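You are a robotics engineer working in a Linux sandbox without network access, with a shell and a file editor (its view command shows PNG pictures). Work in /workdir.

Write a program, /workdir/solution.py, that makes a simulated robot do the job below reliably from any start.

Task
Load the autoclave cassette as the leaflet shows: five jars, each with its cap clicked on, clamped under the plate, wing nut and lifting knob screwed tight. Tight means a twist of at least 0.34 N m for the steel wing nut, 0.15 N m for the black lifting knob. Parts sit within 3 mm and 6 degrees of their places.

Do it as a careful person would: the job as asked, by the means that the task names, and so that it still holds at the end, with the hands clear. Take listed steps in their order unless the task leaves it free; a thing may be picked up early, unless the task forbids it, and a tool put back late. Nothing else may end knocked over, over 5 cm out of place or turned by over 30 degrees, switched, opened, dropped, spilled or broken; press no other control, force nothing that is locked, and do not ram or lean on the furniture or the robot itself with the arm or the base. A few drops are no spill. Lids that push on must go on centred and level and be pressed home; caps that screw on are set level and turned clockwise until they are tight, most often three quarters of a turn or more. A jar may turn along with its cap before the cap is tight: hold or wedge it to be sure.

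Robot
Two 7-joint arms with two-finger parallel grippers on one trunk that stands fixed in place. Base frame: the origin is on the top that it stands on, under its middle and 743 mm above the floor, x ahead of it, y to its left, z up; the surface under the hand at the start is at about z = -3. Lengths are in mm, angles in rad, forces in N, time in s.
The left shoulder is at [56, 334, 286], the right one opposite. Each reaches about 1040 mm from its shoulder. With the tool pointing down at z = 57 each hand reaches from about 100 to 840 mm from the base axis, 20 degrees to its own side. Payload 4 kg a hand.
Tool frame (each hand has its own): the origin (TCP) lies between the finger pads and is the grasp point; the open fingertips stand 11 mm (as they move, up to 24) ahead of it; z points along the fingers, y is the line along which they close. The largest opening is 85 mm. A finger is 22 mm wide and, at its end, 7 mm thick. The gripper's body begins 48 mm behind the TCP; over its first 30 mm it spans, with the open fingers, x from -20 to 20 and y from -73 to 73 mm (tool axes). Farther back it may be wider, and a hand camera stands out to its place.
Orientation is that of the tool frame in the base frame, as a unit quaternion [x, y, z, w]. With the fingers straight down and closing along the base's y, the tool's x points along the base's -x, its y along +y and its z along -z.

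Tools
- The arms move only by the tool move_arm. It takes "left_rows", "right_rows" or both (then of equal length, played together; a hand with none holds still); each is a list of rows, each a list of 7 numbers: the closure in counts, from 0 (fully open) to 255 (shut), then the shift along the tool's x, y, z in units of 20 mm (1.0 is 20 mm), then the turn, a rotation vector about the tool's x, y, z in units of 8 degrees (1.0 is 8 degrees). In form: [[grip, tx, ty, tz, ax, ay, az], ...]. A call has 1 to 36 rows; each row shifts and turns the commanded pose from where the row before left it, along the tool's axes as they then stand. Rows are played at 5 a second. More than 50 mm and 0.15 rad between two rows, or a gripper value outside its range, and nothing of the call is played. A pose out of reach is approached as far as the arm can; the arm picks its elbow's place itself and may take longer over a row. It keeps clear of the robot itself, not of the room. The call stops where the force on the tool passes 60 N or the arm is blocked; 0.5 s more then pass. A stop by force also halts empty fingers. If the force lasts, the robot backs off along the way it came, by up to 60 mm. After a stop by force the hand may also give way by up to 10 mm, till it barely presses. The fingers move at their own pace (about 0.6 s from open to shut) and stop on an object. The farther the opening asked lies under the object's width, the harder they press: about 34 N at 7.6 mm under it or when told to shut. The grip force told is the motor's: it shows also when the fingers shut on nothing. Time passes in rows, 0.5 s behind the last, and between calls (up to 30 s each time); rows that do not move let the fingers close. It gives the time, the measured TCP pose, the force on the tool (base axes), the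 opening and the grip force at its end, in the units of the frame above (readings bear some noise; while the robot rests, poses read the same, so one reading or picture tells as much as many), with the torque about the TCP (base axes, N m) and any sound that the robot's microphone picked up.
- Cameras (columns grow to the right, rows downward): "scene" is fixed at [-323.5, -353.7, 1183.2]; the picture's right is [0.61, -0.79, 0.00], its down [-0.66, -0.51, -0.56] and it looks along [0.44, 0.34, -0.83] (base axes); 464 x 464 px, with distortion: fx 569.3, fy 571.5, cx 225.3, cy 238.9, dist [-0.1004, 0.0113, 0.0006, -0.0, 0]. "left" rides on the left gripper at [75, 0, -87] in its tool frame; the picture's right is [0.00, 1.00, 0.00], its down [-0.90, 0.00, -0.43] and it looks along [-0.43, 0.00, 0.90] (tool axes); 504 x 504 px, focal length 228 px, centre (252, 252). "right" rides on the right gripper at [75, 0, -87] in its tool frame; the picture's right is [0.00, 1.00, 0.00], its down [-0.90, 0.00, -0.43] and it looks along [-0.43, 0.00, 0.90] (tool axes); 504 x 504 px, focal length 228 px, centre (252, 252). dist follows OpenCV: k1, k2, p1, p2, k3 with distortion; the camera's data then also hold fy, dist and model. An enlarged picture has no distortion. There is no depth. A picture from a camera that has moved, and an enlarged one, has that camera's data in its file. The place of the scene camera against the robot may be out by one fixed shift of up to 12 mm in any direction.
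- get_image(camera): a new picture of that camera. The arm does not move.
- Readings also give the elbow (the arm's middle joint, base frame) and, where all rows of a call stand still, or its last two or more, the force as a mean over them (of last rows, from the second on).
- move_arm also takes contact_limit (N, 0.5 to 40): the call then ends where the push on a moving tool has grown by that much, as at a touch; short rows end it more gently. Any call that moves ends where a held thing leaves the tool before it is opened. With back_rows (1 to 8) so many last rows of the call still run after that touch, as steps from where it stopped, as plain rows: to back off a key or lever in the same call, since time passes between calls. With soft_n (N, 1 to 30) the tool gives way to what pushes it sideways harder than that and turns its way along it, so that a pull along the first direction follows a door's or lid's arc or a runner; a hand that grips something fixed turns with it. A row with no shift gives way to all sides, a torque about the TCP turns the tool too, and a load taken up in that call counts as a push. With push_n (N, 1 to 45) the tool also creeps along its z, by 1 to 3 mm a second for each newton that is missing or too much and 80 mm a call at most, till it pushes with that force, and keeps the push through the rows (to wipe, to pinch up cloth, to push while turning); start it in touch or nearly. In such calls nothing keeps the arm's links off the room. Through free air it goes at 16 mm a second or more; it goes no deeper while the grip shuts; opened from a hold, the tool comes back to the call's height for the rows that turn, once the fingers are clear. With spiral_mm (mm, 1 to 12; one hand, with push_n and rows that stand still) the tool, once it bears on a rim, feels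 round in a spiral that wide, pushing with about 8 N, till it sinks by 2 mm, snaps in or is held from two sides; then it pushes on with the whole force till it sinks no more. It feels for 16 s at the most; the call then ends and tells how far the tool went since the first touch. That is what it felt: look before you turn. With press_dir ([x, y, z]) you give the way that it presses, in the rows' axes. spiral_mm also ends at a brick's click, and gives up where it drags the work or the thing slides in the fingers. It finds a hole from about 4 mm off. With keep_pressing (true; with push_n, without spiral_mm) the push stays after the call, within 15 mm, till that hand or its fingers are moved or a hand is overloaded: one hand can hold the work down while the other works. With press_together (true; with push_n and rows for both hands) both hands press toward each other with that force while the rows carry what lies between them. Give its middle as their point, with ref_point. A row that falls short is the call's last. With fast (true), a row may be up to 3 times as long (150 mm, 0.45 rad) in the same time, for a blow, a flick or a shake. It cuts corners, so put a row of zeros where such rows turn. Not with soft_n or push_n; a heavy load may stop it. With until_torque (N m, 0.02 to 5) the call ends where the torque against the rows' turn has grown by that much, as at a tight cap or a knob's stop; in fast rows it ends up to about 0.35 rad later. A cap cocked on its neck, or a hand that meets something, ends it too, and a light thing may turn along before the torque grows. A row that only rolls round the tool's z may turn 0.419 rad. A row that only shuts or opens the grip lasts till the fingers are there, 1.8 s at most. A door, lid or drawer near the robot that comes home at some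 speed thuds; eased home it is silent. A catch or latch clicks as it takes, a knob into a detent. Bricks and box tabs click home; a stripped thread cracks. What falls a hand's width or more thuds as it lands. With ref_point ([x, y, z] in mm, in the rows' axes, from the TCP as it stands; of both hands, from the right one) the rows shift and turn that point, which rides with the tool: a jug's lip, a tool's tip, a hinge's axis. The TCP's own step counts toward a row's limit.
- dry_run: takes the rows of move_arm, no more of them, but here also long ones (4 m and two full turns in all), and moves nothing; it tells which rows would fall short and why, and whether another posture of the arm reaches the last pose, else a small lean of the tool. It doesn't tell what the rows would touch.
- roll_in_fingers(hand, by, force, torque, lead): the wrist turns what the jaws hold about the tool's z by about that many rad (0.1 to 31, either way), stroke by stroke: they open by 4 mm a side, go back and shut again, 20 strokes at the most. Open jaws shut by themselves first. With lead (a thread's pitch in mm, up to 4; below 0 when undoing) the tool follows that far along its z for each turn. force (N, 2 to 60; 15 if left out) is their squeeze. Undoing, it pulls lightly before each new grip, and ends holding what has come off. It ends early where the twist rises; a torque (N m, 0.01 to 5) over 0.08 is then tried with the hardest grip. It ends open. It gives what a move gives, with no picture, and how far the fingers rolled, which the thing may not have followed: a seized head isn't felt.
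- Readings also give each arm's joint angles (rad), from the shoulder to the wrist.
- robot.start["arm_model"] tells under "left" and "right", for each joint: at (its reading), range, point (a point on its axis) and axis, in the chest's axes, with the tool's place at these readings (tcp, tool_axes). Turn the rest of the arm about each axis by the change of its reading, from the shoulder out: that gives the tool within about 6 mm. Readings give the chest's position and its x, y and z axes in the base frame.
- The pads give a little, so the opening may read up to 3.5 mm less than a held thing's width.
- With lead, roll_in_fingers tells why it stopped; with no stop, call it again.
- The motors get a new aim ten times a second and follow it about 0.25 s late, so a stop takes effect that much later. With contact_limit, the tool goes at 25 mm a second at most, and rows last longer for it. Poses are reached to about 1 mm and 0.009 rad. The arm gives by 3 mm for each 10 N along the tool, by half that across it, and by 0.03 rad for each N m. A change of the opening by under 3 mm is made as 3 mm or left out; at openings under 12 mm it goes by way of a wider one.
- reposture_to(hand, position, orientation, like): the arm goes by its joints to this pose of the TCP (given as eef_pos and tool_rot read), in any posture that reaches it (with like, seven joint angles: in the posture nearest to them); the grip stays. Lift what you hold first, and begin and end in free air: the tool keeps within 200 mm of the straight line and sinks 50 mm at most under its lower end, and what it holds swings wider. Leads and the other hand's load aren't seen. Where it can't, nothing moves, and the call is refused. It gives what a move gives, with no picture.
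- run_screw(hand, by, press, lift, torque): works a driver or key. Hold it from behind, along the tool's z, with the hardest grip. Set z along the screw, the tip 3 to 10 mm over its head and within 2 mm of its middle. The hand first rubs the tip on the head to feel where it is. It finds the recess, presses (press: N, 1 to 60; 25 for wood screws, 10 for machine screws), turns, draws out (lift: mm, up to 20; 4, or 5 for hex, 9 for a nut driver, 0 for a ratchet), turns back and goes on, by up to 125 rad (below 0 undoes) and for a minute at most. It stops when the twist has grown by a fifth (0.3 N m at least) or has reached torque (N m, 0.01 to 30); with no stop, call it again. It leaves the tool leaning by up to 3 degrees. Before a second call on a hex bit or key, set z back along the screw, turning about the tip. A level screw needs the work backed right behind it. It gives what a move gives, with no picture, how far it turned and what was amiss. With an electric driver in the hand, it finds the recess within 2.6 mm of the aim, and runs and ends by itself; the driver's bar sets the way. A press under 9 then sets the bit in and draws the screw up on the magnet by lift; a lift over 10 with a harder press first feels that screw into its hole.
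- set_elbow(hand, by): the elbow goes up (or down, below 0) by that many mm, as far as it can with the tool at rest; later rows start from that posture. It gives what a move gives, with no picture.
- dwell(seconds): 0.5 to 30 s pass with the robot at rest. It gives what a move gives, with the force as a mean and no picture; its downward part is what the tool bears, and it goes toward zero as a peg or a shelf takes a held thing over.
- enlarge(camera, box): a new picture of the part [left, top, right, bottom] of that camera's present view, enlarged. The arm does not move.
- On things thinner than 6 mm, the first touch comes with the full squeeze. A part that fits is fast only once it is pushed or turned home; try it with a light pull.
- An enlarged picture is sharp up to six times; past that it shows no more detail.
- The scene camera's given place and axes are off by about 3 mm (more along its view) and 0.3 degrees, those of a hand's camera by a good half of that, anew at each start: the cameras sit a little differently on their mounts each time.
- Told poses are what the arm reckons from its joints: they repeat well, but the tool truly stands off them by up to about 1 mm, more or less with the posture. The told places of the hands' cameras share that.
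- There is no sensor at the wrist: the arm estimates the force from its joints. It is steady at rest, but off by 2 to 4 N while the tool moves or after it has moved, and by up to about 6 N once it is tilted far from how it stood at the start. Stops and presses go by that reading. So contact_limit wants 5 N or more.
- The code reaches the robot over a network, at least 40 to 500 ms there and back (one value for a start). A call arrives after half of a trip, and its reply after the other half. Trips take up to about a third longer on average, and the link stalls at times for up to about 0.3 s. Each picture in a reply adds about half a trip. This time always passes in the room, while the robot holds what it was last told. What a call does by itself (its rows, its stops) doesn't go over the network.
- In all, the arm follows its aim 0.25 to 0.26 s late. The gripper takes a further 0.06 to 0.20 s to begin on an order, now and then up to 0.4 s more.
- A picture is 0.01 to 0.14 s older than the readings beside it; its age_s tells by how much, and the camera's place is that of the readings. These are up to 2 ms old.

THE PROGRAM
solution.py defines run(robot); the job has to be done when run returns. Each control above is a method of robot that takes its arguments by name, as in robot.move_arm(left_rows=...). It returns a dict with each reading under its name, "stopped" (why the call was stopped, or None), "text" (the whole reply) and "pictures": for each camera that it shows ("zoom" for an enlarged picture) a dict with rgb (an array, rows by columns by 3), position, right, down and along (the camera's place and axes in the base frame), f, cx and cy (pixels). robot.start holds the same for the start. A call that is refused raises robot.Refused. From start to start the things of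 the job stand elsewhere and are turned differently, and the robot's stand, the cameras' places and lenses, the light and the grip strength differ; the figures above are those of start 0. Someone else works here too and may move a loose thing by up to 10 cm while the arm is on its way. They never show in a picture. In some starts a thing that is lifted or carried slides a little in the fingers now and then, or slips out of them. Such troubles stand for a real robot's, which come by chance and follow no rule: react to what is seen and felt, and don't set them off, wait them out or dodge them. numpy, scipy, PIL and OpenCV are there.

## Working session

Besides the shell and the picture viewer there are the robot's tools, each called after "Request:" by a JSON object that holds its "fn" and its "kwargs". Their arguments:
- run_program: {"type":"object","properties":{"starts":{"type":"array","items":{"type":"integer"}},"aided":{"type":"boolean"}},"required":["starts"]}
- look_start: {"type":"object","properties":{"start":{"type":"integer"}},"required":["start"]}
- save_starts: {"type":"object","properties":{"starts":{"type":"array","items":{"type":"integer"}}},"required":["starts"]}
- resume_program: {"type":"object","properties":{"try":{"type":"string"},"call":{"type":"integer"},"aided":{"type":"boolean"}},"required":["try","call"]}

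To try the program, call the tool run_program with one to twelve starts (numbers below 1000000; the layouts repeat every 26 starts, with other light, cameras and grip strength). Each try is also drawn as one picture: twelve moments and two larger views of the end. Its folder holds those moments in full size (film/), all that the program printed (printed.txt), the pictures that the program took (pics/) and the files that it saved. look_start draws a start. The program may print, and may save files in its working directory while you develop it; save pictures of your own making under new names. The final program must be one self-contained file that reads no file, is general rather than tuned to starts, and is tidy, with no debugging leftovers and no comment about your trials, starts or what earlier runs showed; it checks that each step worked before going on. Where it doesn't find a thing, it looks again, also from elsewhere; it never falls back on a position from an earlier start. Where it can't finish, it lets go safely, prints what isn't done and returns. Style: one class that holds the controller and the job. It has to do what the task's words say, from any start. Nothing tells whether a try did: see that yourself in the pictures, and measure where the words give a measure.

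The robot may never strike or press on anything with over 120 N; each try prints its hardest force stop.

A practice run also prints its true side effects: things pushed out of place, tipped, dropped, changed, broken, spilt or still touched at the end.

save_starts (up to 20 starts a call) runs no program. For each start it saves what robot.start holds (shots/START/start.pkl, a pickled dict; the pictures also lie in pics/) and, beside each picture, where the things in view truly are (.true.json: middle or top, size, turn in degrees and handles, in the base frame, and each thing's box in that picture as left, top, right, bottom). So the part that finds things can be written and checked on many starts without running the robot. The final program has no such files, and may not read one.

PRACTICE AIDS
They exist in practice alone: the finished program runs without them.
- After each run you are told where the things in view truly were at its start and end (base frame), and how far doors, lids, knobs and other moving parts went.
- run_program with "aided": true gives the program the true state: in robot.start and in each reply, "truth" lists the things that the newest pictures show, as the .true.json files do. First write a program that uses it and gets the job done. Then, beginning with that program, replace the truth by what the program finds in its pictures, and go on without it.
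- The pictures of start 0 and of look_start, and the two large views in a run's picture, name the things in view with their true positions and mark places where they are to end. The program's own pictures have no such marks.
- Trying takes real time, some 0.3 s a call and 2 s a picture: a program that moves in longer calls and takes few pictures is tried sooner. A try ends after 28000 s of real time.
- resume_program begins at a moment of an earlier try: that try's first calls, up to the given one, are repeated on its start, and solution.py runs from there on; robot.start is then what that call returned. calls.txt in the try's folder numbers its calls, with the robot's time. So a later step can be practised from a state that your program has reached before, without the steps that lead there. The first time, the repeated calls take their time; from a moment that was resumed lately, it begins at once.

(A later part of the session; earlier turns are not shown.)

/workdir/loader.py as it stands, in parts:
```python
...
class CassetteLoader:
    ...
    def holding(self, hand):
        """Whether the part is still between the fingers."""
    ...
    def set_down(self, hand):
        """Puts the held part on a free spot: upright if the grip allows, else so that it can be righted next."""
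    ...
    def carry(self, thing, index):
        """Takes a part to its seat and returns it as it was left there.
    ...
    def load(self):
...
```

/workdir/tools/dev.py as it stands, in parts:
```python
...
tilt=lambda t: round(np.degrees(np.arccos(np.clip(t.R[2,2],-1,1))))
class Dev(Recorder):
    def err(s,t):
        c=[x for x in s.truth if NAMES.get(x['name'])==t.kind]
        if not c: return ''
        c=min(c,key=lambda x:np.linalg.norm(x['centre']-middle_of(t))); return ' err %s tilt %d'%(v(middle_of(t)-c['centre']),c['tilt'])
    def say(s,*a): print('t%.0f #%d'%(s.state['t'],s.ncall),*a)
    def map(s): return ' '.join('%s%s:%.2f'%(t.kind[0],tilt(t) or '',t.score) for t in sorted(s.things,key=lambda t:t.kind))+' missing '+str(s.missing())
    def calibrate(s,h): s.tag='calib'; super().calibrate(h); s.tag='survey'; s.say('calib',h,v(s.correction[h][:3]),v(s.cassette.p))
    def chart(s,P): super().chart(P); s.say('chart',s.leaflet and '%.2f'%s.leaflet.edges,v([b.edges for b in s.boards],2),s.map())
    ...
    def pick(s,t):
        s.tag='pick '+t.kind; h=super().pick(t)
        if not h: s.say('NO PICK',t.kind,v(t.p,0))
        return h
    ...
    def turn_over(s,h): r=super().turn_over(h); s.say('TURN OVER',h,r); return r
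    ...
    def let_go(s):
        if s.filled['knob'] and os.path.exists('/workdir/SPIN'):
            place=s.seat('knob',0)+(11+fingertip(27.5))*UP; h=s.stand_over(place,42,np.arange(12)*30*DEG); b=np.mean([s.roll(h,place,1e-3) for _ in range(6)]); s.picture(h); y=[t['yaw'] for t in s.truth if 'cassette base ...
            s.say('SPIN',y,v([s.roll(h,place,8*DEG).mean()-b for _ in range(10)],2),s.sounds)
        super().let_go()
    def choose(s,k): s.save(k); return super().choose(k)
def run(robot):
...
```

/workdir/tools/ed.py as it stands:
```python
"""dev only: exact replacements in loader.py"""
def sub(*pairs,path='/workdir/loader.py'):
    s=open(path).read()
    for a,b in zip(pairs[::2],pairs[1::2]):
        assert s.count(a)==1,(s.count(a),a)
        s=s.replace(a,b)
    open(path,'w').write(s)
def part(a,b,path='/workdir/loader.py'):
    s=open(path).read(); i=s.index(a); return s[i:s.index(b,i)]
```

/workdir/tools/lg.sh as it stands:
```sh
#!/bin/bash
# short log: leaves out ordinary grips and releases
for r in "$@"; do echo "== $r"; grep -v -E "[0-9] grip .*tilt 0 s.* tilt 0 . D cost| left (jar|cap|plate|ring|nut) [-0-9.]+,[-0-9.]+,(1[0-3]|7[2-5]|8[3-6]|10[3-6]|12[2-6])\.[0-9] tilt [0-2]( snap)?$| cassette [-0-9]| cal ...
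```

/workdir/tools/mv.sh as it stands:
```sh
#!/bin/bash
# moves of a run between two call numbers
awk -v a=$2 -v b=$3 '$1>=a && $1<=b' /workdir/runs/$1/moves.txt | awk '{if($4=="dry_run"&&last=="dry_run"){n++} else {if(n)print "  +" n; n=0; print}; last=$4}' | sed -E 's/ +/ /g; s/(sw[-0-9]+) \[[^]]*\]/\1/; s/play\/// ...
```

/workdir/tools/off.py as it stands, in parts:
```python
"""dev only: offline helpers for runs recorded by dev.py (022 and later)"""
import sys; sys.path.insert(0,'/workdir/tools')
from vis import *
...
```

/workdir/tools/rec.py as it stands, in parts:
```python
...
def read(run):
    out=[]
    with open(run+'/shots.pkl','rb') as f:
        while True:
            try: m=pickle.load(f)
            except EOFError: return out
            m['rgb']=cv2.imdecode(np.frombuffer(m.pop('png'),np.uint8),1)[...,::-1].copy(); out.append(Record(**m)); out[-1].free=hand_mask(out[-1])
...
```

```bash
cd /workdir && cat > /tmp/e.py <<'E'
import sys,re; sys.path.insert(0,'/workdir/tools')
from ed import sub
sub('''    def choose(s,k)''','''    def carry(s,t,i):
        done=s.__dict__.setdefault('flipped',set())
        if flag('FLIP') and t.kind in('jar','cap') and t.kind not in done:
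            done.add(t.kind); h=s.pick(t); h=h and s.turn_over(h)
            if h and s.holding(h): s.set_down(h)
            return None
        return super().carry(t,i)
    def choose(s,k)''','class Dev(','''def flag(name): return os.path.exists('/workdir/'+name) and os.getcwd().split('start')[-1] in open('/workdir/'+name).read().split()
class Dev(''',"os.path.exists('/workdir/SPIN')","flag('SPIN')",path='/workdir/tools/dev.py')
E
python3 /tmp/e.py; echo "27 32 42 48 51 34" > SPIN; echo 34 > FLIP; python3 -c "
import sys; sys.path.insert(0,'tools'); import dev"
```

```text
(no output)
```

Request:
{"fn": "run_program", "kwargs": {"starts": [27,32,42,48,51,34], "aided": true}}

```text
start 27: the program ran to its end; ended at 1034 s after 779 calls; force stops 0; side effects: none; picture: runs/025_start27/film.png
truly, at the start (base frame, mm): steel cassette base middle [373.0, -81.0, 68.0], turned -98.0 degrees; squash paste jar middle [381.0, 80.0, 40.0], turned -102.0 degrees; squash paste jar middle [528.0, 249.0, 40.0], turned 21.0 degrees; squash paste jar middle [156.0, 270.0, 32.0], turned 94.0 degrees; squash paste jar middle [304.0, 243.0, 40.0], turned 105.0 degrees; squash paste jar middle [227.0, 170.0, 32.0], turned 36.0 degrees; clamping plate middle [372.0, -364.0, 15.0], turned -99.0 degrees; red buffer ring middle [227.0, -147.0, 3.0], turned -87.0 degrees; gold press-on cap middle [169.0, 81.0, 2.0], turned -118.0 degrees; gold press-on cap middle [420.0, 391.0, 2.0], turned -111.0 degrees; gold press-on cap middle [547.0, 351.0, 2.0], turned -14.0 degrees; gold press-on cap middle [511.0, 53.0, 9.0], turned -151.0 degrees; gold press-on cap middle [181.0, -30.0, 2.0], turned 26.0 degrees; steel wing nut middle [167.0, -490.0, 7.0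], turned -170.0 degrees; black lifting knob middle [109.0, -286.0, 11.0], turned -6.0 degrees; paste jar board middle [407.0, 191.0, 1.0], turned -99.0 degrees
truly, at the end (base frame, mm): steel cassette base middle [373.0, -81.0, 68.0], turned -98.0 degrees; squash paste jar middle [427.0, -52.0, 43.0], turned -70.0 degrees; squash paste jar middle [364.0, -22.0, 43.0], turned -55.0 degrees; squash paste jar middle [416.0, -124.0, 43.0], turned 45.0 degrees; squash paste jar middle [315.0, -73.0, 43.0], turned 144.0 degrees; squash paste jar middle [346.0, -135.0, 43.0], turned 59.0 degrees; clamping plate middle [374.0, -81.0, 92.0], turned -66.0 degrees; red buffer ring middle [373.0, -81.0, 108.0], turned -57.0 degrees; gold press-on cap middle [315.0, -73.0, 76.0], turned -89.0 degrees; gold press-on cap middle [346.0, -135.0, 76.0], turned -140.0 degrees; gold press-on cap middle [364.0, -22.0, 76.0], turned -43.0 degrees; steel wing nut middle [373.0, -81.0, 124.0], turned -101.0 degrees; black lifting knob middle [373.0, -81.0, 149.0], turned -137.0 degrees; pink balsam middle [346.0, -681.0, 233.0], turned 81.0 degrees
truly, parts that move: radio volume knob turns from 0 (shut) to 270 (open) degrees: 0 at the start, 0 to 0 on the way, 0 at the end; radio tuning knob turns from 0 (shut) to 270 (open) degrees: 0 at the start, 0 to 0 on the way, 0 at the end

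start 32: the program ran to its end; ended at 945 s after 788 calls; force stops 5, the hardest at 100 N; side effects: none; picture: runs/025_start32/film.png
truly, at the start (base frame, mm): steel cassette base middle [319.0, -17.0, 70.0], turned -89.0 degrees; squash paste jar middle [312.0, 145.0, 42.0], turned 112.0 degrees; squash paste jar middle [398.0, 265.0, 42.0], turned 102.0 degrees; squash paste jar middle [463.0, 124.0, 42.0], turned 86.0 degrees; squash paste jar middle [318.0, 325.0, 42.0], turned -170.0 degrees; squash paste jar middle [293.0, 222.0, 42.0], turned -93.0 degrees; clamping plate middle [383.0, -286.0, 17.0], turned -89.0 degrees; red buffer ring middle [314.0, -143.0, 5.0], turned 169.0 degrees; gold press-on cap middle [279.0, 411.0, 4.0], turned -145.0 degrees; gold press-on cap middle [159.0, 122.0, 9.0], turned 146.0 degrees; gold press-on cap middle [404.0, 451.0, 4.0], turned -76.0 degrees; gold press-on cap middle [39.0, 150.0, 4.0], turned -120.0 degrees; gold press-on cap middle [223.0, 311.0, 12.0], turned -134.0 degrees; steel wing nut middle [218.0, -141.0, 9.0], turned -171.0 degrees; black lifting knob middle [153.0, -121.0, 13.0], turned -159.0 degrees; cassette leaflet middle [614.0, 265.0, 131.0], turned -87.0 degrees
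truly, at the end (base frame, mm): steel cassette base middle [402.0, 149.0, 74.0], turned 21.0 degrees; squash paste jar middle [356.0, 112.0, 48.0], turned -105.0 degrees; squash paste jar middle [462.0, 152.0, 51.0], turned 73.0 degrees; squash paste jar middle [352.0, 183.0, 51.0], turned 127.0 degrees; squash paste jar middle [418.0, 207.0, 54.0], turned -128.0 degrees; squash paste jar middle [424.0, 94.0, 48.0], turned 61.0 degrees; clamping plate middle [402.0, 147.0, 99.0], turned 83.0 degrees; red buffer ring middle [315.0, -143.0, 5.0], turned 179.0 degrees; gold press-on cap middle [423.0, 92.0, 80.0], turned 109.0 degrees; gold press-on cap middle [351.0, 181.0, 84.0], turned -57.0 degrees; steel wing nut middle [401.0, 146.0, 131.0], turned 146.0 degrees; black lifting knob middle [153.0, -121.0, 13.0], turned -159.0 degrees; pink balsam middle [411.0, -626.0, 235.0], turned 91.0 degrees; red geranium middle [577.0, -619.0, 256.0], turned 91.0 degrees; radio middle [160.0, -648.0, 245.0], turned -179.0 degrees
truly, parts that move: radio volume knob turns from 0 (shut) to 270 (open) degrees: 0 at the start, 0 to 0 on the way, 0 at the end

start 42: the program ran to its end; ended at 965 s after 786 calls; force stops 0; side effects: none; picture: runs/025_start42/film.png
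truly, at the start (base frame, mm): steel cassette base middle [364.0, -36.0, 69.0], turned -89.0 degrees; squash paste jar middle [420.0, 322.0, 41.0], turned -179.0 degrees; squash paste jar middle [316.0, 116.0, 41.0], turned 83.0 degrees; squash paste jar middle [394.0, 119.0, 41.0], turned -154.0 degrees; squash paste jar middle [528.0, -48.0, 33.0], turned 105.0 degrees; squash paste jar middle [230.0, 203.0, 41.0], turned -156.0 degrees; clamping plate middle [419.0, -278.0, 16.0], turned -91.0 degrees; red buffer ring middle [256.0, -464.0, 4.0], turned -154.0 degrees; gold press-on cap middle [122.0, 82.0, 4.0], turned -36.0 degrees; gold press-on cap middle [495.0, 318.0, 12.0], turned 178.0 degrees; gold press-on cap middle [388.0, 411.0, 4.0], turned 47.0 degrees; gold press-on cap middle [257.0, 328.0, 12.0], turned -73.0 degrees; gold press-on cap middle [162.0, -12.0, 4.0], turned -88.0 degrees; black lifting knob middle [265.0, -173.0, 20.0], turned -74.0 degrees; paste jar board middle [359.0, 229.0, 2.0], turned -89.0 degrees; cassette parts board middle [369.0, -277.0, 2.0], turned -91.0 degrees
truly, at the end (base frame, mm): steel cassette base middle [364.0, -36.0, 69.0], turned -89.0 degrees; squash paste jar middle [414.0, -70.0, 45.0], turned 108.0 degrees; squash paste jar middle [345.0, 22.0, 45.0], turned 130.0 degrees; squash paste jar middle [413.0, 1.0, 45.0], turned 120.0 degrees; squash paste jar middle [348.0, -94.0, 45.0], turned 101.0 degrees; squash paste jar middle [305.0, -37.0, 45.0], turned 157.0 degrees; clamping plate middle [365.0, -36.0, 93.0], turned -57.0 degrees; red buffer ring middle [365.0, -35.0, 109.0], turned -75.0 degrees; steel wing nut middle [364.0, -36.0, 126.0], turned -95.0 degrees; black lifting knob middle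 [364.0, -36.0, 150.0], turned -179.0 degrees; pink balsam middle [448.0, -640.0, 234.0], turned 91.0 degrees; kitchen window handle middle [83.0, -680.0, 544.0], turned to 0.0 degrees (shut 0.0, open 90.0); radio middle [197.0, -663.0, 244.0], turned -179.0 degrees
truly, parts that move: radio volume knob turns from 0 (shut) to 270 (open) degrees: 0 at the start, 0 to 0 on the way, 0 at the end; microwave timer dial turns from 0 (shut) to 300 (open) degrees: 0 at the start, 0 to 0 on the way, 0 at the end; radio tuning knob turns from 0 (shut) to 270 (open) degrees: 0 at the start, 0 to 0 on the way, 0 at the end; kitchen window handle turns from 0 (shut) to 90 (open) degrees: 0 at the start, 0 to 0 on the way, 0 at the end

start 48: the program ran to its end; ended at 1072 s after 761 calls; force stops 0; side effects: none; picture: runs/025_start48/film.png
truly, at the start (base frame, mm): steel cassette base middle [323.0, 91.0, 67.0], turned -92.0 degrees; squash paste jar middle [502.0, 545.0, 31.0], turned -105.0 degrees; squash paste jar middle [477.0, 337.0, 39.0], turned -94.0 degrees; squash paste jar middle [534.0, 71.0, 31.0], turned 15.0 degrees; squash paste jar middle [359.0, 259.0, 39.0], turned -162.0 degrees; squash paste jar middle [284.0, 450.0, 39.0], turned 56.0 degrees; clamping plate middle [348.0, -222.0, 14.0], turned 175.0 degrees; red buffer ring middle [219.0, -39.0, 10.0], turned 71.0 degrees; gold press-on cap middle [84.0, 150.0, 2.0], turned -70.0 degrees; gold press-on cap middle [398.0, 352.0, 10.0], turned -45.0 degrees; gold press-on cap middle [354.0, 541.0, 2.0], turned -1.0 degrees; gold press-on cap middle [231.0, 347.0, 10.0], turned -36.0 degrees; gold press-on cap middle [269.0, 268.0, 10.0], turned -94.0 degrees; black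 lifting knob middle [90.0, -23.0, 10.0], turned -28.0 degrees; cassette leaflet middle [642.0, 380.0, 129.0], turned -93.0 degrees; paste jar board middle [366.0, 346.0, 0.0], turned -94.0 degrees
truly, at the end (base frame, mm): steel cassette base middle [323.0, 91.0, 67.0], turned 147.0 degrees; squash paste jar middle [266.0, 71.0, 43.0], turned 35.0 degrees; squash paste jar middle [381.0, 75.0, 43.0], turned -90.0 degrees; squash paste jar middle [326.0, 32.0, 43.0], turned -3.0 degrees; squash paste jar middle [284.0, 138.0, 43.0], turned 116.0 degrees; clamping plate middle [322.0, 91.0, 92.0], turned 78.0 degrees; red buffer ring middle [323.0, 91.0, 108.0], turned -26.0 degrees; gold press-on cap middle [326.0, 32.0, 76.0], turned 125.0 degrees; gold press-on cap middle [266.0, 71.0, 76.0], turned 179.0 degrees; gold press-on cap middle [381.0, 75.0, 76.0], turned 176.0 degrees; steel wing nut middle [323.0, 91.0, 124.0], turned 35.0 degrees; black lifting knob middle [323.0, 91.0, 148.0], turned 69.0 degrees; pink balsam middle [373.0, -511.0, 233.0], turned 87.0 degrees; red geranium middle [539.0, -517.0, 254.0], turned 87.0 degrees; radio middle [120.0, -516.0, 242.0], turned 177.0 degrees; radio volume knob middle [71.0, -461.0, 202.0], turned to 0.0 degrees (shut 0.0, open 270.0)
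truly, parts that move: radio volume knob turns from 0 (shut) to 270 (open) degrees: 0 at the start, 0 to 0 on the way, 0 at the end

start 51: the program ran to its end; ended at 1124 s after 856 calls; force stops 0; side effects: none; picture: runs/025_start51/film.png
truly, at the start (base frame, mm): steel cassette base middle [276.0, -26.0, 64.0], turned -84.0 degrees; squash paste jar middle [409.0, 347.0, 36.0], turned 7.0 degrees; squash paste jar middle [386.0, 225.0, 36.0], turned 170.0 degrees; squash paste jar middle [479.0, -34.0, 28.0], turned -12.0 degrees; squash paste jar middle [273.0, 263.0, 36.0], turned -179.0 degrees; squash paste jar middle [65.0, 169.0, 28.0], turned 114.0 degrees; clamping plate middle [362.0, -353.0, 11.0], turned 96.0 degrees; red buffer ring middle [307.0, -173.0, 4.0], turned 18.0 degrees; gold press-on cap middle [306.0, 144.0, 6.0], turned -90.0 degrees; gold press-on cap middle [210.0, 429.0, -2.0], turned 82.0 degrees; gold press-on cap middle [323.0, 425.0, -2.0], turned 46.0 degrees; gold press-on cap middle [184.0, 283.0, 6.0], turned 149.0 degrees; gold press-on cap middle [100.0, 88.0, -2.0], turned -14.0 degrees; cassette leaflet middle [588.0, 259.0, 125.0], turned -88.0 degrees; paste jar board middle [300.0, 229.0, -3.0], turned -90.0 degrees; cassette parts board middle [303.0, -301.0, -3.0], turned -90.0 degrees
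truly, at the end (base frame, mm): steel cassette base middle [276.0, -26.0, 64.0], turned -84.0 degrees; squash paste jar middle [329.0, -55.0, 39.0], turned -59.0 degrees; squash paste jar middle [216.0, -32.0, 39.0], turned 142.0 degrees; squash paste jar middle [265.0, -85.0, 39.0], turned 132.0 degrees; clamping plate middle [277.0, -25.0, 88.0], turned 159.0 degrees; red buffer ring middle [277.0, -26.0, 104.0], turned 49.0 degrees; gold press-on cap middle [329.0, -55.0, 72.0], turned -90.0 degrees; steel wing nut middle [276.0, -26.0, 120.0], turned -4.0 degrees; black lifting knob middle [276.0, -26.0, 145.0], turned -151.0 degrees; pink balsam middle [377.0, -641.0, 229.0], turned 90.0 degrees; red geranium middle [543.0, -636.0, 250.0], turned 90.0 degrees
truly, parts that move: radio volume knob turns from 0 (shut) to 270 (open) degrees: 0 at the start, 0 to 0 on the way, 0 at the end; radio tuning knob turns from 0 (shut) to 270 (open) degrees: 0 at the start, 0 to 0 on the way, 0 at the end

start 34: the program ran to its end; ended at 1384 s after 917 calls; force stops 0; side effects: none; picture: runs/025_start34/film.png
truly, at the start (base frame, mm): steel cassette base middle [367.0, 79.0, 65.0], turned -87.0 degrees; squash paste jar middle [421.0, 501.0, 29.0], turned -59.0 degrees; squash paste jar middle [567.0, 129.0, 29.0], turned 4.0 degrees; squash paste jar middle [226.0, 229.0, 37.0], turned -87.0 degrees; squash paste jar middle [185.0, 104.0, 29.0], turned -133.0 degrees; squash paste jar middle [524.0, 286.0, 29.0], turned 63.0 degrees; clamping plate middle [413.0, -205.0, 12.0], turned -78.0 degrees; red buffer ring middle [334.0, -48.0, 0.0], turned 109.0 degrees; gold press-on cap middle [548.0, 1.0, 0.0], turned -117.0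 degrees; gold press-on cap middle [358.0, 283.0, 8.0], turned 45.0 degrees; gold press-on cap middle [142.0, 253.0, 0.0], turned 46.0 degrees; gold press-on cap middle [127.0, 469.0, 0.0], turned -81.0 degrees; gold press-on cap middle [218.0, 14.0, 0.0], turned -100.0 degrees; steel wing nut middle [127.0, -60.0, 5.0], turned -111.0 degrees; black lifting knob middle [243.0, -253.0, 16.0], turned 83.0 degrees; cassette leaflet middle [642.0, 396.0, 127.0], turned -86.0 degrees
truly, at the end (base frame, mm): steel cassette base middle [367.0, 79.0, 65.0], turned -87.0 degrees; squash paste jar middle [418.0, 47.0, 41.0], turned -139.0 degrees; squash paste jar middle [345.0, 136.0, 41.0], turned 74.0 degrees; squash paste jar middle [307.0, 76.0, 41.0], turned -122.0 degrees; squash paste jar middle [413.0, 118.0, 41.0], turned -162.0 degrees; squash paste jar middle [352.0, 22.0, 41.0], turned 2.0 degrees; clamping plate middle [367.0, 80.0, 90.0], turned -53.0 degrees; red buffer ring middle [367.0, 80.0, 106.0], turned 128.0 degrees; gold press-on cap middle [418.0, 47.0, 74.0], turned 68.0 degrees; gold press-on cap middle [352.0, 22.0, 74.0], turned 168.0 degrees; gold press-on cap middle [345.0, 136.0, 74.0], turned -81.0 degrees; steel wing nut middle [367.0, 79.0, 122.0], turned -1.0 degrees; black lifting knob middle [367.0, 79.0, 147.0], turned 41.0 degrees; pink balsam middle [473.0, -521.0, 231.0], turned 93.0 degrees; radio middle [222.0, -554.0, 240.0], turned -177.0 degrees; radio volume knob middle [167.0, -505.0, 200.0], turned to 0.0 degrees (shut 0.0, open 270.0)
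truly, parts that move: radio volume knob turns from 0 (shut) to 270 (open) degrees: 0 at the start, 0 to 0 on the way, 0 at the end
```

```bash
cd /workdir; sed -i "s/sed -e 's\/ tilt \/T\/g'/sed -E -e 's\/ tilt \/T\/g; s\/ [cj][0-9]?:(0\\\\.[89]|1\\\\.)[0-9]+\/\/g'/" tools/lg.sh; tools/lg.sh 025_start32 025_start48 025_start27; awk '{t=substr($1,2)+0; if(t>440)print}' runs/025_start32/stops.txt | cut -c1-200
```

```text
== 025_start32
t91 #87 chart 0.73 0.70,0.91 c11:1.02 j:0.77 j:0.76 j:0.74 k92:0.75 n:0.56 p:0.73 r:1.24 missing []
t308 #237   seat 0.42,0.42,0.71 1.8,-1.2,0.0
t364 #280 grip cap 160,123,3T10 s1.20 err 0.4,0.9,-0.2T9 r D cost3 51.1
t441 #381   seat 0.30,0.30,0.52 -0.1,-0.5,-0.0
t468 #400 NO GRIP ring 313,-142,-2T0 s1.32 err -0.7,1.3,-0.7T0 l D cost7 41.5
t470 #401 NO PICK ring 313,-142,-2
t473 #409 AROUND 315,-142,4 k92:0.75 n:0.61 r:1.22 missing []
t489 #424   held 0.05,0.04,0.04,0.13,0.13,0.14 moved 0.0,0.0,0.0 0deg err -26.6,196.2,165.1T0 mine 0
t509 #441 grip nut 218,-140,-2T0 s0.72 err 0.2,1.2,-0.2T0 l - cost38 16.7
t518 #448   left nut 170.4,-24.6,-0.8T0
t826 #709 nut turns 9.00 sd 0.09,0.12 0.07 8:0.23 17:0.42 8:0.30 8:0.39 8:0.37 8:0.28 8:0.31 11:0.30 11:0.36 8:0.21 8:0.25 2:0.48
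t874 #734 AROUND 319,-17,123 k92:0.75 n:0.46 missing []
stopped, because the cassette is not in sight; not fitted: 1 x nut, 1 x knob
t934 #781   left nut 396.6,148.2,111.1T7
end 945.1 real 1428 cpu 58 mem 200
== 025_start48
t102 #84 chart 0.76 0.64,0.73 k89:0.79 n:0.61 p:0.83 r:1.27 missing []
t461 #320   seat 0.29,0.29,0.71 0.1,0.6,0.0
t735 #511 nut turns 6.57 sd 0.07,0.09 0.06 8:0.25 8:0.17 15:0.32 10:0.50 8:0.50 8:0.25 8:0.34 8:0.43 0:0.52 8:0.49 8:0.30 8:0.73
t776 #532 grip knob 105,-30,10T90 s1.21 err 0.3,0.5,0.2T90 l - cost82 28.1
t787 #539   left knob 239.0,-119.4,22.2T90
t807 #561 grip knob 240,-117,18T90 s1.03 err 0.3,-0.7,-0.2T90 l - cost48 26.8
t823 #570   left knob 218.7,-174.7,7.5T0
t860 #592   caught? 6.0 140.8 True
t863 #594   left knob 323.6,92.9,140.8T0
t1056 #755 knob turns 4.91 sd 0.06,0.10 0.05 14:-0.12 14:-0.06 14:-0.05 14:-0.02 14:-0.13 14:0.04 14:0.02 14:0.13 9:0.11 9:0.06 11:0.49 8:0.62
the cassette is loaded
Traceback (most recent call last):
  File "/workdir/tools/dev.py", line 68, in run
    try: L.load()
         ~~~~~~^^
  File "/workdir/loader.py", line 1482, in load
    self.let_go()
    ~~~~~~~~~~~^^
  File "/workdir/tools/dev.py", line 55, in let_go
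    place=s.seat('knob',0)+(11+fingertip(27.5))*UP; h=s.stand_over(place,42,np.arange(12)*30*DEG); b=np.mean([s.roll(h,place,1e-3) for _ in range(6)]); s.picture(h); y=[t['yaw'] for t in s.truth if 'cassette base' in t['name']]; s
                                                      ~~~~~~~~~~~~^^^^^^^^^^^^^^^^^^^^^^^^^^^^^^^
  File "/workdir/loader.py", line 1375, in stand_over
    raise RuntimeError("no hand can get over the cassette")
RuntimeError: no hand can get over the cassette
end 1072.1 real 1595 cpu 39 mem 200
== 025_start27
t99 #86 chart 0.81 0.69,0.91 c12:0.78 k90:0.78 n:0.49 p:0.80 r:1.32 missing []
t359 #254 NO GRIP cap 421,391,-3T0 s1.30 err 0.8,-0.0,0.3T0 l D cost0 66.5
t361 #255 NO PICK cap 421,391,-3
t365 #263 AROUND 420,392,2 c12:0.78 k90:0.78 n:0.49 p:0.80 r:1.32 missing []
t413 #296 grip cap 510,54,4T16 s1.06 err -0.4,-0.6,0.4T16 l D cost2 51.6
t461 #329   left cap 415.3,-124.7,69.9T0 snap
t484 #348   seat 0.29,0.29,0.53 -0.3,-0.3,-0.0
t548 #392 grip nut 168,-490,-4T0 s0.75 err 0.7,0.1,-0.1T0 r - cost32 18.0
t562 #400   left nut 226.4,-51.8,-0.4T0
t759 #550 nut turns 6.22 sd 0.10,0.09 0.07 29:0.01 29:-0.03 29:-0.09 29:-0.03 29:0.02 29:0.19 20:0.08 20:0.26 14:0.38 8:0.47 8:0.54 8:0.53
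t772 #562 grip knob 107,-303,10T90 s0.84 err 0.3,-0.3,-1.1T90 r - cost88 30.0
t774 #564   held 0.27,0.37,0.31,0.40,0.32,0.35 moved -0.2,-1.7,1.2 0deg err -4.0,0.7,-1.2T90 mine 89
t788 #571   left knob 323.5,113.9,8.0T0
t804 #584 grip knob 341,116,18T90 s0.93 err 0.6,0.5,-0.7T90 r - cost46 27.6
t820 #592   left knob 335.4,172.6,8.2T0
t855 #615   caught? 6.0 141.4 True
t858 #617   left knob 373.0,-81.1,141.4T0
t1030 #777 knob turns 4.89 sd 0.13,0.09 0.09 14:-0.12 14:-0.08 14:-0.10 14:-0.14 14:-0.05 14:-0.21 14:-0.02 14:-0.01 14:0.11 11:0.15 8:0.09 8:0.66
the cassette is loaded
Traceback (most recent call last):
  File "/workdir/tools/dev.py", line 68, in run
    try: L.load()
         ~~~~~~^^
  File "/workdir/loader.py", line 1482, in load
    self.let_go()
    ~~~~~~~~~~~^^
  File "/workdir/tools/dev.py", line 55, in let_go
    place=s.seat('knob',0)+(11+fingertip(27.5))*UP; h=s.stand_over(place,42,np.arange(12)*30*DEG); b=np.mean([s.roll(h,place,1e-3) for _ in range(6)]); s.picture(h); y=[t['yaw'] for t in s.truth if 'cassette base' in t['name']]; s
                                                      ~~~~~~~~~~~~^^^^^^^^^^^^^^^^^^^^^^^^^^^^^^^
  File "/workdir/loader.py", line 1375, in stand_over
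    raise RuntimeError("no hand can get over the cassette")
RuntimeError: no hand can get over the cassette
end 1034.2 real 1482 cpu 61 mem 200
  t450 l ['play', 'lower', 'sink'] [319.7, -15.8, 113.4] [-1.3, -0.1, -0.2] stopped in row 14 (left hand):  
  t485 l ['play', 'jaws', 'grip'] [314.2, -142.1, 23.9] [-0.8, 1.7, 0.4] stopped in row 1 (left hand): the held thing left the tool; the commanded pose is now the measured one  
  t486 l ['play', 'pick', 'pick'] [314.5, -141.7, 81.1] [-1.7, -0.4, 1.4] stopped in row 4 (left hand): the held thing left the tool; the commanded pose is now the measured one  
  t496 l ['play', 'lower', 'sink'] [319.0, -17.2, 127.8] [-0.5, 0.5, 3.2] stopped in row 9 (left hand):   
  t516 l ['play', 'lower', 'set_down'] [169.5, -23.6, 29.2] [-1.1, 0.1, 2.0] stopped in row 14 (left hand):  
  t550 l ['play', 'lower', 'sink'] [318.9, -16.5, 149.2] [-1.0, 1.2, 2.6] stopped in row 4 (left hand):   
  t924 l ['play', 'follow', 'travel'] [398.2, 125.2, 144.9] [-4.1, 0.9, -17.4] stopped in row 8 (left hand): the force on the tool passed its limit at 76 N (the readings are from after the stop); the 
  t926 l ['play', 'follow', 'travel'] [408.9, 132.9, 144.9] [-0.8, 0.8, -17.5] stopped in row 3 (left hand): the force on the tool passed its limit at 73 N (the readings are from after the stop); the 
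  t927 l ['play', 'follow', 'travel'] [407.1, 150.0, 144.5] [-0.3, -0.4, -18.1] stopped in row 3 (left hand): the force on the tool passed its limit at 75 N (the readings are from after the stop); the
  t928 l ['play', 'follow', 'travel'] [406.8, 150.0, 143.5] [-1.8, 0.8, -18.5] stopped in row 3 (left hand): the force on the tool passed its limit at 84 N (the readings are from after the stop); the 
  t929 l ['play', 'follow', 'travel'] [380.8, 153.0, 133.9] [0.4, -0.7, -11.4] stopped in row 4 (left hand): the force on the tool passed its limit at 100 N (the readings are from after the stop); the
  t931 l ['play', 'lower', 'sink'] [393.7, 150.2, 134.5] [-2.9, 0.7, -20.6] stopped in row 4 (left hand):   
```

```bash
cd /workdir
rm SPIN; tools/lg.sh 025_start42 025_start51 025_start34 | grep -v -E "^(Traceback|  File|    |Runtime)"; python3 - <<'E'
import numpy as np
for r in (27,42,48,51,34):
    R=np.load(f'/workdir/runs/025_start{r}/knob.npy'); A=np.cumsum(R[:,0]); B=R[:,1:]-np.median(R[:40,1:],0); k=A<A[-1]-1
    ph=((A[k]-1e-3)%np.pi/np.pi*12).astype(int); B=B[k]; M=np.array([B[ph==i].mean(0) for i in range(12)]); res=B-M[ph]; m=B.mean(1)
    print(r,'sd',B.std(0).round(2),m.std().round(3),'resid',res.std(0).round(2),res.mean(1).std().round(3),'lag1',np.corrcoef(m[1:],m[:-1])[0,1].round(2),'max2',np.convolve(m,[.5,.5]).max().round(2))
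E
```

```text
== 025_start42
t92 #86 chart 0.79 0.59,0.89 k90:0.85 n:0.61 p:0.81 r:1.34 missing []
t146 #119 NO GRIP jar 528,-48,-2T0 s1.17 err -0.1,0.0,-0.2T0 l D cost0 68.0
t148 #120 NO PICK jar 528,-48,-2
t152 #128 AROUND 528,-49,33 k90:0.85 n:0.61 p:0.81 r:1.34 missing []
t491 #392 grip nut 149,-395,-2T0 s0.74 err -0.5,0.3,0.3T0 r - cost36 16.8
t502 #400   left nut 371.8,-246.4,8.3T0
t682 #544 nut turns 6.13 sd 0.08,0.09 0.07 29:-0.03 29:0.07 29:-0.03 29:-0.01 29:-0.08 29:-0.01 29:-0.02 29:0.13 1:0.07 24:0.24 16:0.50 8:0.63
t711 #565 grip knob 251,-184,19T89 s1.04 err 0.3,0.5,-0.7T90 l - cost71 26.9
t724 #573   left knob 331.0,126.8,20.8T90
t738 #585 grip knob 331,125,19T90 s1.12 err 0.1,-0.6,-0.3T90 l - cost39 26.9
t751 #593   left knob 359.7,205.6,7.4T0
t783 #615   caught? 6.0 140.4 True
t786 #617   left knob 364.6,-35.8,140.4T0
t951 #779 knob turns 4.87 sd 0.07,0.10 0.06 14:0.05 14:0.04 14:-0.06 14:-0.06 14:0.09 12:0.03 2:-0.06 14:-0.02 14:-0.06 14:0.00 14:0.10 11:1.41
the cassette is loaded
end 965.1 real 1360 cpu 44 mem 200
== 025_start51
t97 #84 chart 0.74 0.83,0.77 k91:0.64 n:0.49 p:0.78 r100:0.75 missing []
t288 #205   held 0.62,0.62,0.62,0.56,0.57,0.55 moved -0.4,-0.2,2.8 2deg err -0.2,-0.3,-3.0T0 mine 2
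t298 #210   left cap 329.6,-54.7,71.1T0 snap
t389 #276   left cap 216.6,-33.2,67.0T0 snap
t451 #320   seat 0.35,0.35,0.54 -0.3,0.6,-0.0
t472 #332 NO PICK ring 262,503,8
t477 #340 AROUND 262,509,7 k91:0.64 n:0.49 missing ['ring']
t477 #340 SEARCH
t533 #407 chart 0.81 0.93,0.87 k92:0.84 n:0.60 r30:1.11 missing []
t559 #423 NO PICK ring 307,-173,-4
t584 #438 AROUND 307,-173,3 k92:0.84 n:0.60 r31:1.06 missing []
t597 #449 grip ring 307,-175,-1T30 s1.27 err 0.4,0.6,-0.2T31 r - cost31 25.1
t610 #457   left ring 370.4,-141.7,1.1T0
t668 #505   seat 0.58,0.58,0.74 -0.3,-2.1,-0.0
t851 #638 nut turns 6.18 sd 0.06,0.09 0.06 11:0.04 25:-0.08 29:0.01 29:-0.05 29:-0.05 29:-0.03 29:0.10 4:0.15 23:0.18 20:0.28 13:0.46 8:0.59
t882 #658 grip knob 60,-404,5T90 s0.97 err 0.6,0.3,-1.5T90 r - cost46 27.9
t901 #667   left knob 372.7,-232.6,7.6T0
t932 #688   caught? 6.0 140.5 True
t934 #690   left knob 276.3,-25.3,140.5T0
t1108 #848 knob turns 4.87 sd 0.06,0.10 0.05 14:-0.04 14:-0.11 14:-0.04 14:-0.02 14:-0.06 14:-0.14 14:-0.05 14:0.02 14:-0.09 14:-0.12 14:0.08 13:0.64
the cassette is loaded
end 1123.6 real 1550 cpu 72 mem 206
== 025_start34
t110 #85 chart 0.72 0.84,0.89 k92:0.90 n:0.45 p:0.76 r:1.28 missing []
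t169 #105   held 0.63,0.63,0.63,0.55,0.60,0.54 moved 0.7,-0.7,2.8 1deg err 0.2,-1.2,0.1T90 mine 90
t183 #111 TURN OVER left left
t194 #119   left jar 378.1,410.6,7.8T0
t307 #195   held -0.09,-0.01,-0.01,0.13,0.12,0.14 moved 0.0,0.0,0.0 0deg err -103.2,-96.5,153.6T0 mine 0
the jar has slipped out of the fingers
t316 #205 AROUND 243,40,226 k92:0.90 n:0.68 p:0.76 r:1.28 missing ['jar']
t376 #235 SEARCH
t431 #300 chart 0.68 0.94,0.91 k92:0.98 n:0.62 p:0.79 r:1.20 missing []
t525 #348 TURN OVER left left
t537 #356   left cap 375.7,411.2,7.9T0
t607 #404   left cap 417.1,116.5,71.1T1 snap
t800 #528   PRESS 8.0 {'spiral_mm': 4.0} 368.7,78.4,131.6 []
t827 #548   seat 0.55,0.55,0.70 -1.6,0.6,0.0
t1029 #679 nut turns 6.21 sd 0.07,0.10 0.05 29:0.03 29:0.07 28:0.18 20:0.11 20:0.08 10:0.22 18:0.24 16:0.28 13:-0.06 13:0.38 8:0.48 8:0.62
t1059 #697 grip knob 232,-239,16T90 s1.05 err -0.2,0.8,-0.3T90 r - cost45 28.0
t1079 #706   left knob 477.7,-214.7,7.4T0
t1168 #747   caught? 6.0 140.9 False
t1170 #748   caught? 30.0 141.0 True
t1173 #750   left knob 366.8,79.2,140.5T0
t1181 #759 AROUND 367,79,135 k2:0.66 missing []
t1378 #914 knob turns 4.85 sd 0.08,0.09 0.06 14:-0.11 14:-0.04 14:-0.02 14:0.01 14:-0.00 14:0.00 14:0.03 14:-0.06 14:-0.08 14:-0.17 14:0.04 14:0.78
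the cassette is loaded
end 1383.6 real 1913 cpu 76 mem 206
27 sd [0.1  0.09] 0.072 resid [0.1  0.09] 0.069 lag1 0.21 max2 0.14
42 sd [0.07 0.09] 0.059 resid [0.07 0.08] 0.055 lag1 0.28 max2 0.11
48 sd [0.08 0.09] 0.059 resid [0.07 0.09] 0.054 lag1 0.12 max2 0.06
51 sd [0.06 0.1 ] 0.058 resid [0.06 0.09] 0.056 lag1 0.26 max2 0.08
34 sd [0.08 0.09] 0.059 resid [0.07 0.09] 0.057 lag1 0.16 max2 0.09
```

```bash
cd /workdir && grep -h "'grip'\]" runs/025_start*/stops.txt | cut -c1-150; grep -v -E "'(sink|set_down|calibrate|caught|press)'\]" runs/025_start{34,51}/stops.txt | cut -c1-250; sed -n '100,112p' runs/025_start34/calls.txt | tr '\n' ';'; tools/mv.sh 025_start34 102 111;  tools/mv.sh 025_start34 192 235 | cut -c1-90; tools/mv.sh 025_start51 408 438 | cut -c1-130
```

```text
  t485 l ['play', 'jaws', 'grip'] [314.2, -142.1, 23.9] [-0.8, 1.7, 0.4] stopped in row 1 (left hand): the held thing left the tool; the commanded pos
runs/025_start34/stops.txt:  t303 l ['play', 'pick', 'pick'] [523.8, 286.7, 147.5] [0.5, 0.8, -0.5] stopped in row 5 (left hand): the held thing left the tool; the commanded pose is now the measured one  
runs/025_start51/stops.txt:  t559 l ['play', 'shift', 'rise'] [312.0, -197.1, 181.2] [0.2, -2.2, -0.3]   ['left hand out of reach, approached as far as the arm can']
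100 155.4 s move_arm;101 158.6 s reposture_to;102 160.0 s move_arm;103 167.1 s reposture_to;104 168.6 s move_arm;105 168.9 s enlarge;106 170.7 s move_arm;107 172.9 s reposture_to;108 174.3 s move_arm;109 181.4 s reposture_to;110 182.8 s move_arm;111 183.1 s enlarge;112 183.8 s dry_run;102 t160.0 l 3 reposture/park [290.2 560.4 436. ] tilt0 d563 b45 roll0 sw0 [-0.4, 0.0, 0.3, 1.4, -0.0, 1.6, 0.0]
104 t168.6 l 3 reposture/turn_over [400.1 70.6 344.1] tilt90 d348 b8 roll-53 sw-5 [0.0, 0.5, 0.2, 2.2, -1.4, 1.7, 2.0]
106 t170.7 r 1 jaws/turn_over [ 380.5 -359.6 495.7] tilt0 d611 b-5 roll-0 sw1 [0.2, 0.0, 0.3, 1.2, -0.0, 1.8, 0.0]
109 t174.3 r 3 reposture/turn_over [ 380.1 -359.4 495.6] tilt0 d611 b-5 roll-0 sw-1 [0.0, 0.0, 0.1, 1.2, -0.0, 1.8, 0.0]
111 t182.8 l 3 reposture/turn_over [290. 560.2 435.6] tilt0 d564 b45 roll-0 sw1 [-0.6, 0.0, 0.1, 1.4, -0.0, 1.6, 0.0]
192 t303.1 l 5 pick/pick [523.8 286.7 147.5] tilt0 d495 b-5 roll-31 sw1 [0.0, 0.5, 0.0, 1.
194 t306.6 l 11 follow/travel [242.7 39.5 226.3] tilt0 d425 b-58 roll88 sw-12 [1.7, 0.2, 0
197 t309.4 l 3 shift/rise [242.9 39.5 227.3] tilt0 d425 b-58 roll88 sw-12 [1.7, 0.2, 0.8, 
199 t312.9 l 12 follow/travel [277.6 96.5 330. ] tilt0 d476 b-47 roll-0 sw-0 [1.5, 0.0, 0.
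203 t316.0 l 5 follow/travel [175.8 32.9 329.1] tilt0 d475 b-69 roll0 sw0 [1.7, 0.0, 0.5, 
207 t327.0 l 8 follow/park [236.7 314.4 386.9] tilt0 d448 b-5 roll-3 sw48 [1.3, -0.5, 0.6,
208 t329.8 l set_elbow 0 raise_elbow/follow/park [236.7 313.6 386.7] tilt0 d448 b-6 roll-3
209 t332.8 l 7 follow/park [290.5 558.1 436.2] tilt0 d563 b44 roll0 sw-1 [0.0, 0.0, 0.8, 1
210 t335.0 l 3 shift/rise [289.9 559.4 437.4] tilt0 d564 b45 roll0 sw-1 [0.0, 0.0, 0.8, 1.
212 t339.6 l 3 reposture/park [290. 560.3 436. ] tilt0 d564 b45 roll-0 sw1 [-0.7, 0.0, -0.
214 t342.9 r 7 follow/travel [291.9 -97.1 334.4] tilt0 d485 b45 roll-14 sw-3 [0.4, 0.0, -0
215 t345.5 r 9 follow/travel [203.1 165.5 173.2] tilt0 d551 b74 roll-6 sw-20 [0.9, 0.6, -0
216 t346.8 r set_elbow 0 raise_elbow/follow/travel [203.4 165.4 173.5] tilt0 d551 b74 roll
220 t350.6 r 4 follow/travel [225.6 229.3 145.9] tilt0 d606 b74 roll-5 sw-17 [1.1, 0.8, -0
221 t352.1 r set_elbow 0 raise_elbow/follow/travel [224.5 229.9 146.5] tilt0 d607 b74 roll
224 t354.6 r 3 follow/travel [224.8 229.9 146.5] tilt0 d607 b74 roll-5 sw-9 [1.1, 0.7, -0.
225 t359.1 r 18 lower/grip [224.7 230.3 66.9] tilt0 d590 b74 roll-5 sw-9 [1.1, 0.8, -0.1, 
226 t361.0 r 1 jaws/grip [224.7 230.1 67.4] tilt0 d591 b73 roll-5 sw-9 [1.1, 0.8, -0.1, 1.
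227 t362.8 r 5 pick/pick [225.1 229.4 155.2] tilt0 d610 b73 roll-5 sw-10 [1.1, 0.7, -0.1, 
229 t365.3 r 7 follow/travel [243.5 40. 225.3] tilt0 d483 b63 roll-34 sw-2 [1.0, 0.3, -0.0
232 t369.5 r 10 deliver/insert_jar [308.3 76.2 96.8] tilt0 d491 b59 roll-29 sw-2 [1.0, 0.6
233 t372.1 r 8 lower/sink [308.2 76.9 71.4] tilt0 d486 b59 roll-29 sw-2 [1.0, 0.6, -0.0, 1
234 t373.3 r 1 jaws/release [308.1 76.9 71.4] tilt0 d486 b59 roll-29 sw-2 [1.0, 0.6, -0.0,
235 t375.5 r 6 shift/release [307.6 76.4 174.9] tilt0 d516 b59 roll-29 sw-2 [1.0, 0.5, -0.
409 t541.2 l 9 follow/travel [440.1 391.1 257.9] tilt5 d482 b13 roll-2 sw2 [-0.2, 0.2, -0.0, 1.7, -0.0, 1.1, 0.0]
410 t544.2 l 8 follow/travel [475.5 100.8 197.9] tilt10 d530 b-23 roll-3 sw11 [0.2, 0.5, -0.3, 1.5, -0.0, 1.1, -0.0]
411 t546.8 l 10 follow/travel [ 287.1 -187.8 137.2] tilt14 d598 b-59 roll-4 sw21 [0.8, 0.8, -0.4, 1.2, 0.0, 1.1, -0.0]
415 t550.2 l 6 follow/travel [ 305.7 -155.1 92.4] tilt15 d484 b-59 roll-27 sw18 [0.7, 0.7, -0.4, 1.7, 0.3, 0.5, 0.1]
418 t552.4 l 4 follow/travel [ 307.3 -172.7 93.6] tilt1 d569 b-64 roll-26 sw15 [0.9, 0.8, -0.3, 1.3, 0.2, 0.9, 0.2]
421 t554.9 l 5 follow/travel [ 311.9 -197.8 89.4] tilt19 d690 b-67 roll-23 sw5 [1.1, 1.1, -0.0, 0.7, 0.1, 1.6, 0.3]
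423 t559.1 l 7 shift/rise [ 312. -197.1 181.2] tilt19 d708 b-67 roll-23 sw-53 [1.3, 1.1, 1.0, 0.5, -0.7, 1.9, 0.7]
425 t562.7 l 9 follow/park [300.9 202.6 316. ] tilt9 d454 b-35 roll17 sw-43 [1.9, 0.4, 1.9, 1.8, -0.2, 1.4, 0.3]
426 t564.6 l set_elbow 0 raise_elbow/follow/park [301.5 203. 315.9] tilt9 d454 b-35 roll16 sw-14 [2.2, 0.1, 1.8, 1.8, -0.0, 1.4, -
427 t567.1 l 8 follow/park [290.1 559.6 436.5] tilt0 d564 b45 roll0 sw-3 [1.7, -0.0, 2.6, 1.4, 0.0, 1.6, 0.0]
428 t569.2 l 3 shift/rise [290.5 559.4 437.4] tilt0 d565 b45 roll0 sw-3 [1.7, -0.0, 2.6, 1.4, 0.0, 1.7, 0.0]
430 t577.7 l 3 reposture/park [289.5 559.9 436.5] tilt0 d563 b45 roll0 sw-3 [0.8, 0.0, 1.7, 1.4, -0.0, 1.6, 0.0]
432 t581.1 r 9 follow/travel [ 249.8 -137.8 327.1] tilt0 d443 b45 roll0 sw2 [0.4, -0.0, -0.3, 1.8, -0.0, 1.3, 0.0]
436 t583.6 r 6 follow/travel [ 314.1 -239.4 326.7] tilt0 d442 b20 roll0 sw-0 [0.2, -0.0, -0.1, 1.8, -0.0, 1.3, 0.0]
```

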